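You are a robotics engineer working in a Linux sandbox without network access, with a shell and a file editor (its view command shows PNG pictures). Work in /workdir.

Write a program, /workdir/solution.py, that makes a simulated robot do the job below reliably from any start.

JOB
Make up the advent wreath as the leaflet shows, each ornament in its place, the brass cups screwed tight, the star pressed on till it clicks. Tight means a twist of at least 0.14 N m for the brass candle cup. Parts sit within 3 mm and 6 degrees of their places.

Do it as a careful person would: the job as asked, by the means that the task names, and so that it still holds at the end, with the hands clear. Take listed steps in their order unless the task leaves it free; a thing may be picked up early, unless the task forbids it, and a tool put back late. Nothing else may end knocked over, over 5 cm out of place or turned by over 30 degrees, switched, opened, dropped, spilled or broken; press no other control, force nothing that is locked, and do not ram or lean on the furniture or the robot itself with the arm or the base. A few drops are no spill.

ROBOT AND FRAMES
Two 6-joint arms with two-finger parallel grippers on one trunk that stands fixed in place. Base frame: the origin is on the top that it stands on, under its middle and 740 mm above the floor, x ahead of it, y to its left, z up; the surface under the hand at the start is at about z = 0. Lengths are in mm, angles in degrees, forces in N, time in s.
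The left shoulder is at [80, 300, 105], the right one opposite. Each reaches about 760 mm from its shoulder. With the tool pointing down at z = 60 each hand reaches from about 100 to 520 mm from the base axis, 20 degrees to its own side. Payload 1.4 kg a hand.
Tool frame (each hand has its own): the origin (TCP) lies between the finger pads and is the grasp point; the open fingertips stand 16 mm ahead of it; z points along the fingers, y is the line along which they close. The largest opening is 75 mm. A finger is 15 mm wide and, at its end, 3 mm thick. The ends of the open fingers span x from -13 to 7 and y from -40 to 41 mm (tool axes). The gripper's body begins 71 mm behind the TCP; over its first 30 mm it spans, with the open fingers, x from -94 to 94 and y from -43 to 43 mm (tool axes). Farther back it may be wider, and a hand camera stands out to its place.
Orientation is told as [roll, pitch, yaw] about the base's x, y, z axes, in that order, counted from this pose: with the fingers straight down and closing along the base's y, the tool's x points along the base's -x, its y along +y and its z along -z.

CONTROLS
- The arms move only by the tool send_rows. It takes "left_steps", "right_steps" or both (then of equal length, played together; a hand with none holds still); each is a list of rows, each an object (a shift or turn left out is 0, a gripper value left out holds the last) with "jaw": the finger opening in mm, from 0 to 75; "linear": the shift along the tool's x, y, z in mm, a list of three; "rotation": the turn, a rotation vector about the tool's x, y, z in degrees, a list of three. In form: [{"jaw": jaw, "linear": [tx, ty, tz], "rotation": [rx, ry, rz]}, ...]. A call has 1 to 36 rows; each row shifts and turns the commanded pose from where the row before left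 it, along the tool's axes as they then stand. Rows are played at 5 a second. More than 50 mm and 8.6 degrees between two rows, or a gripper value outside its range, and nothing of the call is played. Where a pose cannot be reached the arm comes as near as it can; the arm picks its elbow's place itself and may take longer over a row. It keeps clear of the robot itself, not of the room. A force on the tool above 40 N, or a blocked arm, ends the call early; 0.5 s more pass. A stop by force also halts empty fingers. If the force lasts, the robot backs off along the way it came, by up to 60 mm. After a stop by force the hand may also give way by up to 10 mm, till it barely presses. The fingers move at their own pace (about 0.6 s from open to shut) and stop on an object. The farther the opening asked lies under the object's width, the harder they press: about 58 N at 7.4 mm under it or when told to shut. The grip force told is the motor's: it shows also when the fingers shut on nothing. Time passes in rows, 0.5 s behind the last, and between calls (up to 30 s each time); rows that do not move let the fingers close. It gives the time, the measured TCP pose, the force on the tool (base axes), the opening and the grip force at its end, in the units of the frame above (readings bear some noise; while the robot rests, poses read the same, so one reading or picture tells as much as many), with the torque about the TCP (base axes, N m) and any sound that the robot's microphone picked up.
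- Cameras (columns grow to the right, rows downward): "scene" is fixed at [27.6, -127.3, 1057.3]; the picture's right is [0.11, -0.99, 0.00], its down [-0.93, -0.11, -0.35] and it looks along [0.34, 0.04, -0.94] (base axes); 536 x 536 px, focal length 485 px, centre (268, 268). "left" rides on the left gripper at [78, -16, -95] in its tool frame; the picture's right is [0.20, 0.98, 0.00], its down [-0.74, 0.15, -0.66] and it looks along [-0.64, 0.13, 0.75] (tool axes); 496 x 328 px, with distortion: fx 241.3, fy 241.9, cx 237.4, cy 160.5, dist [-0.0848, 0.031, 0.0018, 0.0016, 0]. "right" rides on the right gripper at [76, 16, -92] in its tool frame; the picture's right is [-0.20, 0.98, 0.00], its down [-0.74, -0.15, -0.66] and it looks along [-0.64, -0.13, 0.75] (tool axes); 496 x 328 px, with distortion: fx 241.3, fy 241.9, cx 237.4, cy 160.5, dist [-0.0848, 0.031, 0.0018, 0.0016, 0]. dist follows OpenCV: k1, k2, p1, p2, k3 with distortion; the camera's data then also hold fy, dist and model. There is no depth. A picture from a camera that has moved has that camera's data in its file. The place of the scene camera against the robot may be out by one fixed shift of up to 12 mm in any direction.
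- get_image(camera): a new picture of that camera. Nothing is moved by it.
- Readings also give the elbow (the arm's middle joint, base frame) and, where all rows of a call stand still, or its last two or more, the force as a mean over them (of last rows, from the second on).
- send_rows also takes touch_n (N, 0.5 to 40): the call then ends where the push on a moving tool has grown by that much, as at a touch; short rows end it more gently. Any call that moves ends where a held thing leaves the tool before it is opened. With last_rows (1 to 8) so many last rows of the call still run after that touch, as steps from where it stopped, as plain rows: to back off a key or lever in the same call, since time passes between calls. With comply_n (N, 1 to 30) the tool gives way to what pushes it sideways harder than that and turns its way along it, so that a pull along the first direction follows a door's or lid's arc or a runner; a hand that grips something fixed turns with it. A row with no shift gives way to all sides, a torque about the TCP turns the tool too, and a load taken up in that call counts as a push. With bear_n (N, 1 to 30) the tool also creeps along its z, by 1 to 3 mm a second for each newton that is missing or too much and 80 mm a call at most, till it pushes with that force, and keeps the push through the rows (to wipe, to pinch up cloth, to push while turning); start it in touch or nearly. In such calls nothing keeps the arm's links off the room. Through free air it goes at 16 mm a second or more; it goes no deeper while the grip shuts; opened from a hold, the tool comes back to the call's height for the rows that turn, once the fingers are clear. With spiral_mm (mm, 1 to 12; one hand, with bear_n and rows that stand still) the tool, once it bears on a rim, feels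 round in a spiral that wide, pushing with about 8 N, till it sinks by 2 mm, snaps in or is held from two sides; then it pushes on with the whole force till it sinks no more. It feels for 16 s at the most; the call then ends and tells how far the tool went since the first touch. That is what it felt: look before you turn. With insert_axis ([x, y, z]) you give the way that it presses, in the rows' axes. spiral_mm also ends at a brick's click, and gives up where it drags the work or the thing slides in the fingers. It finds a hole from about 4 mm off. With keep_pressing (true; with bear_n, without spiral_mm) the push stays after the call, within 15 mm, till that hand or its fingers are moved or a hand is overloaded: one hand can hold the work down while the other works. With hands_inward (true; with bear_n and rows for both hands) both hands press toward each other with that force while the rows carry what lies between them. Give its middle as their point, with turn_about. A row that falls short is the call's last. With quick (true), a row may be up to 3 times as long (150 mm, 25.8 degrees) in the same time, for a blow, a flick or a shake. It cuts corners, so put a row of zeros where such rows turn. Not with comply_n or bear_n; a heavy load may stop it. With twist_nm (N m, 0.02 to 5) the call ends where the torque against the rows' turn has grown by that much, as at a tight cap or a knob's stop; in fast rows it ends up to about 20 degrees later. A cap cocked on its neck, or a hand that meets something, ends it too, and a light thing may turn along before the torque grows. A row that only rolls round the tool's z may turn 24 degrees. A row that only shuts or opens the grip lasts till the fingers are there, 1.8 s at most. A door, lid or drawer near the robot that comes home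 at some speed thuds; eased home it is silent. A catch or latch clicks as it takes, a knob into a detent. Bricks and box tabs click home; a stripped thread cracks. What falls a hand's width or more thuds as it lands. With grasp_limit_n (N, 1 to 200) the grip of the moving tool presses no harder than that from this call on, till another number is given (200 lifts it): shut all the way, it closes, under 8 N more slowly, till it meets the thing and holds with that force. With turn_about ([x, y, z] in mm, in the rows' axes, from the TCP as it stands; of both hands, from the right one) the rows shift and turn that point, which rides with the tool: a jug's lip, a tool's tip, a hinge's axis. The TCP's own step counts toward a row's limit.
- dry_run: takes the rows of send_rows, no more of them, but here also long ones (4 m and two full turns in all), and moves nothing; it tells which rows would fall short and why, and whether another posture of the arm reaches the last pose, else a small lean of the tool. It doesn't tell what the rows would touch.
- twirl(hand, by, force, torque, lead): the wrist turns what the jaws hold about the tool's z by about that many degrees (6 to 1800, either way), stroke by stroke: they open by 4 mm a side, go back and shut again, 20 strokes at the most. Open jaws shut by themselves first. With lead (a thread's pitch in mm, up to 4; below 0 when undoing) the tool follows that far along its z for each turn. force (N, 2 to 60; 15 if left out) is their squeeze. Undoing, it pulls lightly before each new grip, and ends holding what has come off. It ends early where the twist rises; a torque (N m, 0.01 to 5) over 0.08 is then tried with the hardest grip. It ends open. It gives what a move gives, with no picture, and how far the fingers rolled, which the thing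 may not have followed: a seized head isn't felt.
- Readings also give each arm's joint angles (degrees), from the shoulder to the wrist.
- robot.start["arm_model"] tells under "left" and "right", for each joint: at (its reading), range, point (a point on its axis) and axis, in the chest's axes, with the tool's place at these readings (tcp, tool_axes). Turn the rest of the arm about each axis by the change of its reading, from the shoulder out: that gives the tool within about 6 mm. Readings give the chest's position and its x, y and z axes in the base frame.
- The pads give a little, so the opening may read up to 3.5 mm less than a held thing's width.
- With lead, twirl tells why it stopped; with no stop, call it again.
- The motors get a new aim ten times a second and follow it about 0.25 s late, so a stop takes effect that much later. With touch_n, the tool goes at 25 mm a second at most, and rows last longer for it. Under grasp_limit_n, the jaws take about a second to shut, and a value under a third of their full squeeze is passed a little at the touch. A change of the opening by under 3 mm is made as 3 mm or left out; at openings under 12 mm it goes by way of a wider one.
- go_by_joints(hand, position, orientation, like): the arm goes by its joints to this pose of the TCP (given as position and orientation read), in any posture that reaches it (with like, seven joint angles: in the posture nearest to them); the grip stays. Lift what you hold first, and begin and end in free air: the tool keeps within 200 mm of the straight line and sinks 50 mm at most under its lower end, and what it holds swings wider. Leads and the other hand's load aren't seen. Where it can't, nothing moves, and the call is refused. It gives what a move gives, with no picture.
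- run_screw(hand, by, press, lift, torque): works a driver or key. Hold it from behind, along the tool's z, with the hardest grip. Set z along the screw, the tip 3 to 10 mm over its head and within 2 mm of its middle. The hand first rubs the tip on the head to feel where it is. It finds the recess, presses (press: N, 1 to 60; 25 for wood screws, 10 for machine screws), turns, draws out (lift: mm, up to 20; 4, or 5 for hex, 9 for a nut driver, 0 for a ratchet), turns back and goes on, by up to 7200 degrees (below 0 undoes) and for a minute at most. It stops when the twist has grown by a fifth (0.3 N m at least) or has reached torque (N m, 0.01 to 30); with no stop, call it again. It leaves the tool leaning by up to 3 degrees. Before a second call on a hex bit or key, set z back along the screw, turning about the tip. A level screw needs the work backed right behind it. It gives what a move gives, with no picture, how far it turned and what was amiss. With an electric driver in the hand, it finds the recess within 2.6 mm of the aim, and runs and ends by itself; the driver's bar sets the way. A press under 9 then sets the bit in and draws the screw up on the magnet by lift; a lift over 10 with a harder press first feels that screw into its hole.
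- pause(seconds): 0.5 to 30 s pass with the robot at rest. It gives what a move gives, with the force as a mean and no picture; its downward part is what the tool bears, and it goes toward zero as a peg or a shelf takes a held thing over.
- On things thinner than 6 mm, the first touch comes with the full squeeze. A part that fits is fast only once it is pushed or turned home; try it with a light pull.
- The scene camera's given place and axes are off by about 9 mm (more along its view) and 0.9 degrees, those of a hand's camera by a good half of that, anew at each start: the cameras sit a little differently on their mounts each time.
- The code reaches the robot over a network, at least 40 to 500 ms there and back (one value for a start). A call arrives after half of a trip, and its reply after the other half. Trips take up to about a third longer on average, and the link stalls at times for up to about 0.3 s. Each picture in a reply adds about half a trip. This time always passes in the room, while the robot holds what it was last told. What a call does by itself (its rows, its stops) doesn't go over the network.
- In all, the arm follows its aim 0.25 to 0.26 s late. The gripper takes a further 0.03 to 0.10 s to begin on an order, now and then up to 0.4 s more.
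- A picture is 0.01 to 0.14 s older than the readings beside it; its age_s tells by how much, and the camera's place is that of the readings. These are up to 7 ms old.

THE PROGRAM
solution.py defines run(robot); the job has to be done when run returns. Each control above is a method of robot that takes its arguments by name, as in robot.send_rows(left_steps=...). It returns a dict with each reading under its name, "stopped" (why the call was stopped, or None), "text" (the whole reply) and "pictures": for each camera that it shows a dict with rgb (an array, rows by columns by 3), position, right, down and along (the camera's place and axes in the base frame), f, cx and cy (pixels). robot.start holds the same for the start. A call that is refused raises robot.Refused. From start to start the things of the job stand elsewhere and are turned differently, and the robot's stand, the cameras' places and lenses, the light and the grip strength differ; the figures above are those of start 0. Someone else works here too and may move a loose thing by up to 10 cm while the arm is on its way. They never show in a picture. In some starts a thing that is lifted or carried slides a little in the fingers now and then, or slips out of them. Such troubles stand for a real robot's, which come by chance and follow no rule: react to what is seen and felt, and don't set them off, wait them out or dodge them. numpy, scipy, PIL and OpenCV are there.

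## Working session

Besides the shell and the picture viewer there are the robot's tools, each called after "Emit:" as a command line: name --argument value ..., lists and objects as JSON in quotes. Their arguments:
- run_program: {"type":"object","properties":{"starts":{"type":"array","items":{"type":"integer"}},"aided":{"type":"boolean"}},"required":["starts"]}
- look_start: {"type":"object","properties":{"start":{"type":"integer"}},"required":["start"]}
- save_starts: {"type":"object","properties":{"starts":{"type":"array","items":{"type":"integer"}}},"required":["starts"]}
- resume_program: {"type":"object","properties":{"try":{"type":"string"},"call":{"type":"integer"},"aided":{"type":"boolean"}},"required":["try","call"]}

Start 0 reads:
clock: 0.0
left_position: [395.9, 295.7, 137.9]
left_orientation: [-0.3, 1.3, 0.1]
left_ft_force: [-0.6, -0.6, 0.1]
left_ft_torque: [-0.02, 0.0, 0.01]
left_grip_width: 75.0
left_gripper_force: 0.1
left_joint angles: [0.5, 26.0, 0.0, 69.8, 85.5, 89.6, 0.6]
left_elbow: [196.0, 299.1, 342.1]
right_position: [388.2, -220.9, 124.7]
right_orientation: [0.1, 1.0, 0.0]
right_ft_force: [0.0, -0.2, 1.5]
right_ft_torque: [-0.09, -0.04, 0.0]
right_grip_width: 75.0
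right_gripper_force: 0.0
right_joint angles: [11.9, 25.4, 0.0, 73.8, 81.8, 89.7, 11.8]
right_elbow: [189.9, -272.9, 344.0]
chest position: [-0.0, 0.2, 105.2]
chest axes: [[1.0, 0.0, 0.0], [0.0, 1.0, 0.0], [0.0, 0.0, 1.0]]
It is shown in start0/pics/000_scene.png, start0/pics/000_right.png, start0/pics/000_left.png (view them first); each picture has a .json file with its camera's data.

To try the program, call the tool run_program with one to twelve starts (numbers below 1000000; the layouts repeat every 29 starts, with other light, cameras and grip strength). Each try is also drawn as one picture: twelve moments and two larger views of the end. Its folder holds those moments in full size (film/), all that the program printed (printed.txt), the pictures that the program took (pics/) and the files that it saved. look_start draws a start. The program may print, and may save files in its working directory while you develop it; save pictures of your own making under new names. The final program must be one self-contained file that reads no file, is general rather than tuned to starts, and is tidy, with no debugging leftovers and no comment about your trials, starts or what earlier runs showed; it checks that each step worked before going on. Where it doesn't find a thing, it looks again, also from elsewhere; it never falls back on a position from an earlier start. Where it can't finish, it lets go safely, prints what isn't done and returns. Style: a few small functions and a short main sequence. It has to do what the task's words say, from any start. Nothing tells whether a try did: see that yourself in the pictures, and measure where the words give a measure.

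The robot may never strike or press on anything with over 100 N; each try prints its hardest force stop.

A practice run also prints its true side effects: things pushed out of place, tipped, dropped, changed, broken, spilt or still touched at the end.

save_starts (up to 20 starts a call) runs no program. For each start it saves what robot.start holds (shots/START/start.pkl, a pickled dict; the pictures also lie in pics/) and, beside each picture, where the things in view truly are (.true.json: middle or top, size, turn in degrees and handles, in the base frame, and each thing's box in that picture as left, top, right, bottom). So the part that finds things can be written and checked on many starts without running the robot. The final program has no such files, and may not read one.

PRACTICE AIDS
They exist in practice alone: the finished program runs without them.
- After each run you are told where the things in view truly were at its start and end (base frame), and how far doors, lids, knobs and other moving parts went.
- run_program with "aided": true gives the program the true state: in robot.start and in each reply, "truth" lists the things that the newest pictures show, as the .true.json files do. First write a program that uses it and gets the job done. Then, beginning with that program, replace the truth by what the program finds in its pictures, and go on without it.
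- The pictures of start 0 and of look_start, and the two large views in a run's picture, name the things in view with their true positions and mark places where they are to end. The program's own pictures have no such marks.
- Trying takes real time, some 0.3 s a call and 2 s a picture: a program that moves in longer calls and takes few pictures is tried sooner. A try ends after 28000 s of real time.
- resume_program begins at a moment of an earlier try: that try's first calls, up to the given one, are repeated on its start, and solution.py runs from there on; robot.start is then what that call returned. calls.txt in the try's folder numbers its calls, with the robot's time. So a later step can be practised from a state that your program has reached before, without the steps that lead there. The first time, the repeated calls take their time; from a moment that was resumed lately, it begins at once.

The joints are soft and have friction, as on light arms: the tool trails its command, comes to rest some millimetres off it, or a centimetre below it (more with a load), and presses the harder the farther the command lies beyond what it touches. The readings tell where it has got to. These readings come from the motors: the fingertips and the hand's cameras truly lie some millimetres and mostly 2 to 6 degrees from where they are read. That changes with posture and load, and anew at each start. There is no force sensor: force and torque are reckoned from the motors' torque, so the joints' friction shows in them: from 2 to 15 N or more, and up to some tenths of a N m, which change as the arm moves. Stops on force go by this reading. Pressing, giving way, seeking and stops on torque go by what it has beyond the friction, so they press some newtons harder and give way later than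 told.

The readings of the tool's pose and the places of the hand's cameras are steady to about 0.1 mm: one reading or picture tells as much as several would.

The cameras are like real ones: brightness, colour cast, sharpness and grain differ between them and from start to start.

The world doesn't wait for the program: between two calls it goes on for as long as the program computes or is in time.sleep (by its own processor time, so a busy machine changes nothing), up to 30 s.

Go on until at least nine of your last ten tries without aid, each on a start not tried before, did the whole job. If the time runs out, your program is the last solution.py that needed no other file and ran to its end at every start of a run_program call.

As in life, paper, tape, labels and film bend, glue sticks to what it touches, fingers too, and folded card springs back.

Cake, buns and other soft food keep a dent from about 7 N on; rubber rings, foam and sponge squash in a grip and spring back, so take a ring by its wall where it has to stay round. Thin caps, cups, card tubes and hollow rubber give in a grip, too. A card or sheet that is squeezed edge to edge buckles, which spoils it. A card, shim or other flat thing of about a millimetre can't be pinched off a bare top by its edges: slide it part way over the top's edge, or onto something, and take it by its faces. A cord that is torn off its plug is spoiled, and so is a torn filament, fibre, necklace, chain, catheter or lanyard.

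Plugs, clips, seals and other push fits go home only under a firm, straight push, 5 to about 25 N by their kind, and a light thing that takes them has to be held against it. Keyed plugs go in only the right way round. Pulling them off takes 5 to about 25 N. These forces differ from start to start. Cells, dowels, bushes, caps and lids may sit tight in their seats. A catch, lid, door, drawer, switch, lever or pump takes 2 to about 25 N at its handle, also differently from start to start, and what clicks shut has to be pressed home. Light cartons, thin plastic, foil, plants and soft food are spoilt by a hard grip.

```bash
cd /workdir; ls -laR . | head -50; cat start0/pics/*.json; nproc; free -g; python3 -V; pip list 2>/dev/null
```

```text
.:
total 16
drwxr-xr-x  4 agent agent 4096 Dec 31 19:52 .
drwxr-xr-x 22 root  root  4096 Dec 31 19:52 ..
drwxr-xr-x  2 agent agent 4096 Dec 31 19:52 pics
drwxr-xr-x  3 agent agent 4096 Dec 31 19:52 start0

./pics:
total 8
drwxr-xr-x 2 agent agent 4096 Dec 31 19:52 .
drwxr-xr-x 4 agent agent 4096 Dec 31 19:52 ..

./start0:
total 12
drwxr-xr-x 3 agent agent 4096 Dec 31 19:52 .
drwxr-xr-x 4 agent agent 4096 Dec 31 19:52 ..
drwxr-xr-x 2 agent agent 4096 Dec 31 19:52 pics

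./start0/pics:
total 884
drwxr-xr-x 2 agent agent   4096 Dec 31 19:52 .
drwxr-xr-x 3 agent agent   4096 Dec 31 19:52 ..
-rw-r--r-- 1 agent agent    271 Jan  1  1970 000_left.json
-rw-r--r-- 1 agent agent 216301 Jan  1  1970 000_left.png
-rw-r--r-- 1 agent agent    275 Jan  1  1970 000_right.json
-rw-r--r-- 1 agent agent 208025 Jan  1  1970 000_right.png
-rw-r--r-- 1 agent agent    196 Jan  1  1970 000_scene.json
-rw-r--r-- 1 agent agent 458147 Jan  1  1970 000_scene.png
{"position": [319.8, 280.9, 235.3], "right": [-0.2037, 0.979, -0.0014], "down": [0.7548, 0.158, 0.6367], "along": [0.6235, 0.1286, -0.7711], "f": 241.3, "cx": 237.4, "cy": 160.5, "fy": 241.9, "dist": [-0.0848, 0.031, 0.0018, 0.0016, 0], "model": "radial", "age_s": 0.117}{"position": [314.1, -205.5, 217.4], "right": [0.2031, 0.9792, -0.0035], "down": [0.7512, -0.1535, 0.6419], "along": [0.6281, -0.1331, -0.7667], "f": 241.3, "cx": 237.4, "cy": 160.5, "fy": 241.9, "dist": [-0.0848, 0.031, 0.0018, 0.0016, 0], "model": "radial", "age_s": 0.096}{"position": [27.6, -127.3, 1057.3], "right": [0.1133, -0.9936, 0.0], "down": [-0.9322, -0.1063, -0.3461], "along": [0.3439, 0.0392, -0.9382], "f": 485.3, "cx": 268.0, "cy": 268.0, "age_s": 0.109}2
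               total        used        free      shared  buff/cache   available
Mem:               3           0           3           0           0           3
Swap:              0           0           0
Python 3.13.15
```

View /workdir/start0/pics/000_scene.png

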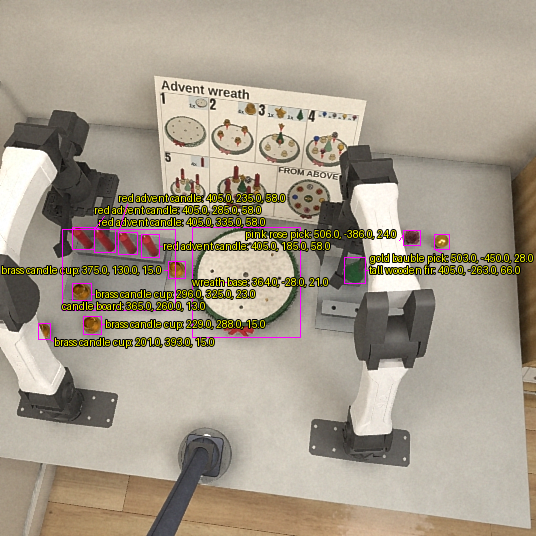

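View /workdir/start0/pics/000_right.png

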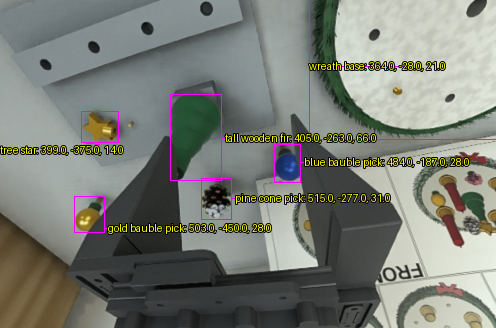

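View /workdir/start0/pics/000_left.png

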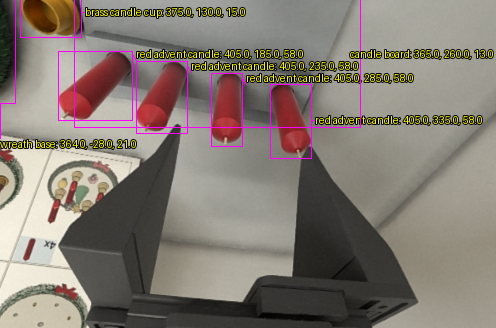

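Emit:
save_starts --starts '[0,1,2,3,4,5,6,7,8,9,10,11,12,13,14,15,16,17,18,19]'

```text
shots/0: start.pkl, pics/000_scene.true.json, pics/000_right.true.json, pics/000_left.true.json
shots/1: start.pkl, pics/000_scene.true.json, pics/000_right.true.json, pics/000_left.true.json
shots/2: start.pkl, pics/000_scene.true.json, pics/000_right.true.json, pics/000_left.true.json
shots/3: start.pkl, pics/000_scene.true.json, pics/000_right.true.json, pics/000_left.true.json
shots/4: start.pkl, pics/000_scene.true.json, pics/000_right.true.json, pics/000_left.true.json
shots/5: start.pkl, pics/000_scene.true.json, pics/000_right.true.json, pics/000_left.true.json
shots/6: start.pkl, pics/000_scene.true.json, pics/000_right.true.json, pics/000_left.true.json
shots/7: start.pkl, pics/000_scene.true.json, pics/000_right.true.json, pics/000_left.true.json
shots/8: start.pkl, pics/000_scene.true.json, pics/000_right.true.json, pics/000_left.true.json
shots/9: start.pkl, pics/000_scene.true.json, pics/000_right.true.json, pics/000_left.true.json
shots/10: start.pkl, pics/000_scene.true.json, pics/000_right.true.json, pics/000_left.true.json
shots/11: start.pkl, pics/000_scene.true.json, pics/000_right.true.json, pics/000_left.true.json
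shots/12: start.pkl, pics/000_scene.true.json, pics/000_right.true.json, pics/000_left.true.json
shots/13: start.pkl, pics/000_scene.true.json, pics/000_right.true.json, pics/000_left.true.json
shots/14: start.pkl, pics/000_scene.true.json, pics/000_right.true.json, pics/000_left.true.json
shots/15: start.pkl, pics/000_scene.true.json, pics/000_right.true.json, pics/000_left.true.json
shots/16: start.pkl, pics/000_scene.true.json, pics/000_right.true.json, pics/000_left.true.json
shots/17: start.pkl, pics/000_scene.true.json, pics/000_right.true.json, pics/000_left.true.json
shots/18: start.pkl, pics/000_scene.true.json, pics/000_right.true.json, pics/000_left.true.json
shots/19: start.pkl, pics/000_scene.true.json, pics/000_right.true.json, pics/000_left.true.json
```

Emit:
look_start --start 1

```text
clock: 0.0
left_position: [253.1, 484.9, 126.4]
left_orientation: [0.4, 0.2, 0.1]
left_ft_force: [0.2, -0.4, -0.1]
left_ft_torque: [0.01, 0.02, 0.01]
left_grip_width: 75.0
left_gripper_force: 0.1
left_joint angles: [-37.7, 6.1, 0.0, 97.8, 75.9, 90.4, -37.6]
left_elbow: [98.1, 329.1, 368.1]
right_position: [397.6, -295.7, 120.2]
right_orientation: [0.4, 1.6, 0.0]
right_ft_force: [-0.8, 0.3, -0.7]
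right_ft_torque: [-0.03, -0.02, -0.01]
right_grip_width: 75.0
right_gripper_force: 0.0
right_joint angles: [0.5, 26.2, 0.0, 73.6, 81.8, 89.6, 0.5]
right_elbow: [197.1, -299.2, 342.0]
chest position: [-0.0, -0.1, 105.0]
chest axes: [[1.0, 0.0, 0.0], [0.0, 1.0, 0.0], [0.0, 0.0, 1.0]]
pictures: runs/002_start1/pics/000_scene.png, runs/002_start1/pics/000_right.png, runs/002_start1/pics/000_left.png
```

Emit:
save_starts --starts '[20,21,22,23,24,25,26,27,28]'

```text
shots/20: start.pkl, pics/000_scene.true.json, pics/000_right.true.json, pics/000_left.true.json
shots/21: start.pkl, pics/000_scene.true.json, pics/000_right.true.json, pics/000_left.true.json
shots/22: start.pkl, pics/000_scene.true.json, pics/000_right.true.json, pics/000_left.true.json
shots/23: start.pkl, pics/000_scene.true.json, pics/000_right.true.json, pics/000_left.true.json
shots/24: start.pkl, pics/000_scene.true.json, pics/000_right.true.json, pics/000_left.true.json
shots/25: start.pkl, pics/000_scene.true.json, pics/000_right.true.json, pics/000_left.true.json
shots/26: start.pkl, pics/000_scene.true.json, pics/000_right.true.json, pics/000_left.true.json
shots/27: start.pkl, pics/000_scene.true.json, pics/000_right.true.json, pics/000_left.true.json
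shots/28: start.pkl, pics/000_scene.true.json, pics/000_right.true.json, pics/000_left.true.json
```

```bash
cd /workdir; ls -R shots/0 runs; cat shots/0/pics/*.true.json; python3 -c "
import pickle
d=pickle.load(open('shots/0/start.pkl','rb'))
for k,v in d.items():
    if k!='pictures': print(k,':',v)
for k,v in d['pictures'].items(): print(k,{a:(b.shape if hasattr(b,'shape') else b) for a,b in v.items()})
"
```

```text
runs:
002_start1

runs/002_start1:
pics

runs/002_start1/pics:
000_left.json
000_left.png
000_right.json
000_right.png
000_scene.json
000_scene.png

shots/0:
pics
start.pkl

shots/0/pics:
000_left.json
000_left.png
000_left.true.json
000_right.json
000_right.png
000_right.true.json
000_scene.json
000_scene.png
000_scene.true.json
{"time_s": 0.0, "things": [{"name": "wreath base", "centre": [364.0, -28.0, 21.0], "size": [232.0, 245.0, 41.0], "yaw": -90.0, "tilt": 0, "foot_top_z": [0.0, 41.0], "box": [-21, -8, 15, 103]}, {"name": "red advent candle", "centre": [405.0, 335.0, 58.0], "size": [21.0, 21.0, 100.0], "yaw": -90.0, "tilt": 0, "foot_top_z": [8.0, 108.0], "box": [270, 84, 311, 158]}, {"name": "red advent candle", "centre": [405.0, 285.0, 58.0], "size": [21.0, 21.0, 100.0], "yaw": -90.0, "tilt": 0, "foot_top_z": [8.0, 108.0], "box": [211, 73, 242, 146]}, {"name": "red advent candle", "centre": [405.0, 235.0, 58.0], "size": [21.0, 21.0, 100.0], "yaw": -90.0, "tilt": 0, "foot_top_z": [8.0, 108.0], "box": [136, 61, 187, 133]}, {"name": "red advent candle", "centre": [405.0, 185.0, 58.0], "size": [21.0, 21.0, 100.0], "yaw": -90.0, "tilt": 0, "foot_top_z": [8.0, 108.0], "box": [58, 51, 132, 120]}, {"name": "pink rose pick", "centre": [506.0, -386.0, 24.0], "size": [37.0, 38.0, 49.0], "yaw": -55.0, "tilt": 0, "foot_top_z": [0.0, 49.0]}, {"name": "gold bauble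 pick", "centre": [503.0, -450.0, 28.0], "size": [30.0, 30.0, 56.0], "yaw": 175.0, "tilt": 0, "foot_top_z": [0.0, 56.0]}, {"name": "pine cone pick", "centre": [515.0, -277.0, 31.0], "size": [35.0, 35.0, 62.0], "yaw": 149.0, "tilt": 0, "foot_top_z": [0.0, 62.0]}, {"name": "blue bauble pick", "centre": [484.0, -187.0, 28.0], "size": [30.0, 30.0, 56.0], "yaw": -8.0, "tilt": 0, "foot_top_z": [0.0, 56.0]}, {"name": "tall wooden fir", "centre": [405.0, -263.0, 66.0], "size": [46.0, 46.0, 114.0], "yaw": -91.0, "tilt": 4, "foot_top_z": [7.0, 124.0]}, {"name": "brass candle cup", "centre": [296.0, 325.0, 23.0], "size": [38.0, 38.0, 30.0], "yaw": -169.0, "tilt": 0, "foot_top_z": [8.0, 38.0]}, {"name": "brass candle cup", "centre": [201.0, 393.0, 15.0], "size": [38.0, 38.0, 30.0], "yaw": 85.0, "tilt": 0, "foot_top_z": [0.0, 30.0]}, {"name": "brass candle cup", "centre": [229.0, 288.0, 15.0], "size": [38.0, 38.0, 30.0], "yaw": 118.0, "tilt": 0, "foot_top_z": [0.0, 30.0]}, {"name": "brass candle cup", "centre": [375.0, 130.0, 15.0], "size": [38.0, 38.0, 30.0], "yaw": 171.0, "tilt": 0, "foot_top_z": [0.0, 30.0], "box": [20, -8, 81, 37]}, {"name": "tree star", "centre": [399.0, -375.0, 14.0], "size": [34.0, 14.0, 36.0], "yaw": -23.0, "tilt": 97, "foot_top_z": [5.0, 23.0]}, {"name": "candle board", "centre": [365.0, 260.0, 13.0], "size": [220.0, 170.0, 26.0], "yaw": -90.0, "tilt": 0, "foot_top_z": [0.0, 26.0], "box": [74, -10, 360, 127]}]}{"time_s": 0.0, "things": [{"name": "wreath base", "centre": [364.0, -28.0, 21.0], "size": [232.0, 245.0, 41.0], "yaw": -90.0, "tilt": 0, "foot_top_z": [0.0, 41.0], "box": [309, -11, 499, 139]}, {"name": "red advent candle", "centre": [405.0, 335.0, 58.0], "size": [21.0, 21.0, 100.0], "yaw": -90.0, "tilt": 0, "foot_top_z": [8.0, 108.0]}, {"name": "red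 advent candle", "centre": [405.0, 285.0, 58.0], "size": [21.0, 21.0, 100.0], "yaw": -90.0, "tilt": 0, "foot_top_z": [8.0, 108.0]}, {"name": "red advent candle", "centre": [405.0, 235.0, 58.0], "size": [21.0, 21.0, 100.0], "yaw": -90.0, "tilt": 0, "foot_top_z": [8.0, 108.0]}, {"name": "red advent candle", "centre": [405.0, 185.0, 58.0], "size": [21.0, 21.0, 100.0], "yaw": -90.0, "tilt": 0, "foot_top_z": [8.0, 108.0]}, {"name": "pink rose pick", "centre": [506.0, -386.0, 24.0], "size": [37.0, 38.0, 49.0], "yaw": -55.0, "tilt": 0, "foot_top_z": [0.0, 49.0]}, {"name": "gold bauble pick", "centre": [503.0, -450.0, 28.0], "size": [30.0, 30.0, 56.0], "yaw": 175.0, "tilt": 0, "foot_top_z": [0.0, 56.0], "box": [74, 196, 104, 232]}, {"name": "pine cone pick", "centre": [515.0, -277.0, 31.0], "size": [35.0, 35.0, 62.0], "yaw": 149.0, "tilt": 0, "foot_top_z": [0.0, 62.0], "box": [201, 178, 231, 219]}, {"name": "blue bauble pick", "centre": [484.0, -187.0, 28.0], "size": [30.0, 30.0, 56.0], "yaw": -8.0, "tilt": 0, "foot_top_z": [0.0, 56.0], "box": [274, 144, 300, 182]}, {"name": "tall wooden fir", "centre": [405.0, -263.0, 66.0], "size": [46.0, 46.0, 114.0], "yaw": -91.0, "tilt": 4, "foot_top_z": [7.0, 124.0], "box": [170, 94, 221, 180]}, {"name": "brass candle cup", "centre": [296.0, 325.0, 23.0], "size": [38.0, 38.0, 30.0], "yaw": -169.0, "tilt": 0, "foot_top_z": [8.0, 38.0]}, {"name": "brass candle cup", "centre": [201.0, 393.0, 15.0], "size": [38.0, 38.0, 30.0], "yaw": 85.0, "tilt": 0, "foot_top_z": [0.0, 30.0]}, {"name": "brass candle cup", "centre": [229.0, 288.0, 15.0], "size": [38.0, 38.0, 30.0], "yaw": 118.0, "tilt": 0, "foot_top_z": [0.0, 30.0]}, {"name": "brass candle cup", "centre": [375.0, 130.0, 15.0], "size": [38.0, 38.0, 30.0], "yaw": 171.0, "tilt": 0, "foot_top_z":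 [0.0, 30.0]}, {"name": "tree star", "centre": [399.0, -375.0, 14.0], "size": [34.0, 14.0, 36.0], "yaw": -23.0, "tilt": 97, "foot_top_z": [5.0, 23.0], "box": [81, 111, 118, 142]}, {"name": "candle board", "centre": [365.0, 260.0, 13.0], "size": [220.0, 170.0, 26.0], "yaw": -90.0, "tilt": 0, "foot_top_z": [0.0, 26.0]}]}{"time_s": 0.0, "things": [{"name": "wreath base", "centre": [364.0, -28.0, 21.0], "size": [232.0, 245.0, 41.0], "yaw": -90.0, "tilt": 0, "foot_top_z": [0.0, 41.0], "box": [192, 227, 300, 337]}, {"name": "red advent candle", "centre": [405.0, 335.0, 58.0], "size": [21.0, 21.0, 100.0], "yaw": -90.0, "tilt": 0, "foot_top_z": [8.0, 108.0], "box": [72, 227, 94, 249]}, {"name": "red advent candle", "centre": [405.0, 285.0, 58.0], "size": [21.0, 21.0, 100.0], "yaw": -90.0, "tilt": 0, "foot_top_z": [8.0, 108.0], "box": [94, 229, 115, 252]}, {"name": "red advent candle", "centre": [405.0, 235.0, 58.0], "size": [21.0, 21.0, 100.0], "yaw": -90.0, "tilt": 0, "foot_top_z": [8.0, 108.0], "box": [118, 232, 137, 254]}, {"name": "red advent candle", "centre": [405.0, 185.0, 58.0], "size": [21.0, 21.0, 100.0], "yaw": -90.0, "tilt": 0, "foot_top_z": [8.0, 108.0], "box": [141, 234, 159, 257]}, {"name": "pink rose pick", "centre": [506.0, -386.0, 24.0], "size": [37.0, 38.0, 49.0], "yaw": -55.0, "tilt": 0, "foot_top_z": [0.0, 49.0], "box": [403, 230, 420, 245]}, {"name": "gold bauble pick", "centre": [503.0, -450.0, 28.0], "size": [30.0, 30.0, 56.0], "yaw": 175.0, "tilt": 0, "foot_top_z": [0.0, 56.0], "box": [434, 234, 449, 249]}, {"name": "pine cone pick", "centre": [515.0, -277.0, 31.0], "size": [35.0, 35.0, 62.0], "yaw": 149.0, "tilt": 0, "foot_top_z": [0.0, 62.0]}, {"name": "blue bauble pick", "centre": [484.0, -187.0, 28.0], "size": [30.0, 30.0, 56.0], "yaw": -8.0, "tilt":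 0, "foot_top_z": [0.0, 56.0]}, {"name": "tall wooden fir", "centre": [405.0, -263.0, 66.0], "size": [46.0, 46.0, 114.0], "yaw": -91.0, "tilt": 4, "foot_top_z": [7.0, 124.0], "box": [344, 257, 365, 283]}, {"name": "brass candle cup", "centre": [296.0, 325.0, 23.0], "size": [38.0, 38.0, 30.0], "yaw": -169.0, "tilt": 0, "foot_top_z": [8.0, 38.0], "box": [72, 283, 91, 300]}, {"name": "brass candle cup", "centre": [201.0, 393.0, 15.0], "size": [38.0, 38.0, 30.0], "yaw": 85.0, "tilt": 0, "foot_top_z": [0.0, 30.0], "box": [38, 323, 50, 339]}, {"name": "brass candle cup", "centre": [229.0, 288.0, 15.0], "size": [38.0, 38.0, 30.0], "yaw": 118.0, "tilt": 0, "foot_top_z": [0.0, 30.0], "box": [83, 316, 101, 334]}, {"name": "brass candle cup", "centre": [375.0, 130.0, 15.0], "size": [38.0, 38.0, 30.0], "yaw": 171.0, "tilt": 0, "foot_top_z": [0.0, 30.0], "box": [168, 261, 185, 278]}, {"name": "tree star", "centre": [399.0, -375.0, 14.0], "size": [34.0, 14.0, 36.0], "yaw": -23.0, "tilt": 97, "foot_top_z": [5.0, 23.0]}, {"name": "candle board", "centre": [365.0, 260.0, 13.0], "size": [220.0, 170.0, 26.0], "yaw": -90.0, "tilt": 0, "foot_top_z": [0.0, 26.0], "box": [62, 229, 175, 310]}]}stopped : None
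text : clock: 0.0
left_position: [395.9, 295.7, 137.9]
left_orientation: [-0.3, 1.3, 0.1]
left_ft_force: [-0.6, -0.6, 0.1]
left_ft_torque: [-0.02, 0.0, 0.01]
left_grip_width: 75.0
left_gripper_force: 0.1
left_joint angles: [0.5, 26.0, 0.0, 69.8, 85.5, 89.6, 0.6]
left_elbow: [196.0, 299.1, 342.1]
right_position: [388.2, -220.9, 124.7]
right_orientation: [0.1, 1.0, 0.0]
right_ft_force: [0.0, -0.2, 1.5]
right_ft_torque: [-0.09, -0.04, 0.0]
right_grip_width: 75.0
right_gripper_force: 0.0
right_joint angles: [11.9, 25.4, 0.0, 73.8, 81.8, 89.7, 11.8]
right_elbow: [189.9, -272.9, 344.0]
chest position: [-0.0, 0.2, 105.2]
chest axes: [[1.0, 0.0, 0.0], [0.0, 1.0, 0.0], [0.0, 0.0, 1.0]]
clock : 0.0
left_position : [395.9, 295.7, 137.9]
left_orientation : [-0.3, 1.3, 0.1]
left_ft_force : [-0.6, -0.6, 0.1]
left_ft_torque : [-0.02, 0.0, 0.01]
left_grip_width : 75.0
left_gripper_force : 0.1
left_joint angles : [0.5, 26.0, 0.0, 69.8, 85.5, 89.6, 0.6]
left_elbow : [196.0, 299.1, 342.1]
right_position : [388.2, -220.9, 124.7]
right_orientation : [0.1, 1.0, 0.0]
right_ft_force : [0.0, -0.2, 1.5]
right_ft_torque : [-0.09, -0.04, 0.0]
right_grip_width : 75.0
right_gripper_force : 0.0
right_joint angles : [11.9, 25.4, 0.0, 73.8, 81.8, 89.7, 11.8]
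right_elbow : [189.9, -272.9, 344.0]
chest position : [-0.0, 0.2, 105.2]
chest axes : [[1.0, 0.0, 0.0], [0.0, 1.0, 0.0], [0.0, 0.0, 1.0]]
arm_model : {'left': {'at': [0.49, 25.99, 0.0, 69.85, 85.48, 89.64, 0.55], 'range': [[-148.0, 173.0], [-88.0, 118.0], [0.0, 0.0], [2.0, 175.0], [-88.0, 88.0], [2.0, 178.0], [-118.0, 118.0]], 'point': [[60.0, 300.0, -40.9], [80.0, 299.8, 0.0], [80.0, 299.8, 0.0], [195.7, 298.8, 237.3], [445.5, 296.7, 272.1], [483.3, 296.4, 197.2], [443.0, 296.5, 162.8]], 'axis': [[0.0, 0.0, -1.0], [0.0085, 1.0, 0.0], [0.0, 0.0, 0.0], [0.0085, 1.0, 0.0], [0.0085, 1.0, 0.0], [0.9997, -0.0085, -0.023], [0.0231, 0.006, 0.9997]], 'slides': [False, False, False, False, False, False, False], 'tcp': [396.0, 295.7, 32.9], 'tool_axes': [[-0.9997, -0.0012, 0.0231], [-0.0013, 1.0, -0.006], [-0.0231, -0.006, -0.9997]]}, 'right': {'at': [11.87, 25.35, 0.0, 73.75, 81.85, 89.72, 11.85], 'range': [[-148.0, 173.0], [-88.0, 118.0], [0.0, 0.0], [2.0, 175.0], [-88.0, 88.0], [2.0, 178.0], [-118.0, 118.0]], 'point': [[60.0, -300.0, -40.9], [79.6, -295.9, 0.0], [79.6, -295.9, 0.0], [190.2, -272.6, 238.6], [436.2, -220.9, 259.1], [473.7, -213.0, 184.4], [434.4, -221.1, 149.8]], 'axis': [[0.0, 0.0, 1.0], [-0.2057, 0.9786, 0.0], [0.0, 0.0, 0.0], [-0.2057, 0.9786, 0.0], [-0.2057, 0.9786, 0.0], [-0.9785, -0.2057, 0.0166], [-0.0173, 0.0014, -0.9999]], 'slides': [False, False, False, False, False, False, False], 'tcp': [388.2, -220.9, 19.6], 'tool_axes': [[-0.9999, -0.0004, 0.0173], [-0.0004, 1.0, 0.0014], [-0.0173, 0.0014, -0.9999]]}}
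scene {'position': (3,), 'right': (3,), 'down': (3,), 'along': (3,), 'f': 485.3, 'cx': 268.0, 'cy': 268.0, 'age_s': 0.109, 'rgb': (536, 536, 3)}
right {'position': (3,), 'right': (3,), 'down': (3,), 'along': (3,), 'f': 241.3, 'cx': 237.4, 'cy': 160.5, 'fy': 241.9, 'dist': (5,), 'model': 'radial', 'age_s': 0.096, 'rgb': (328, 496, 3)}
left {'position': (3,), 'right': (3,), 'down': (3,), 'along': (3,), 'f': 241.3, 'cx': 237.4, 'cy': 160.5, 'fy': 241.9, 'dist': (5,), 'model': 'radial', 'age_s': 0.117, 'rgb': (328, 496, 3)}
```

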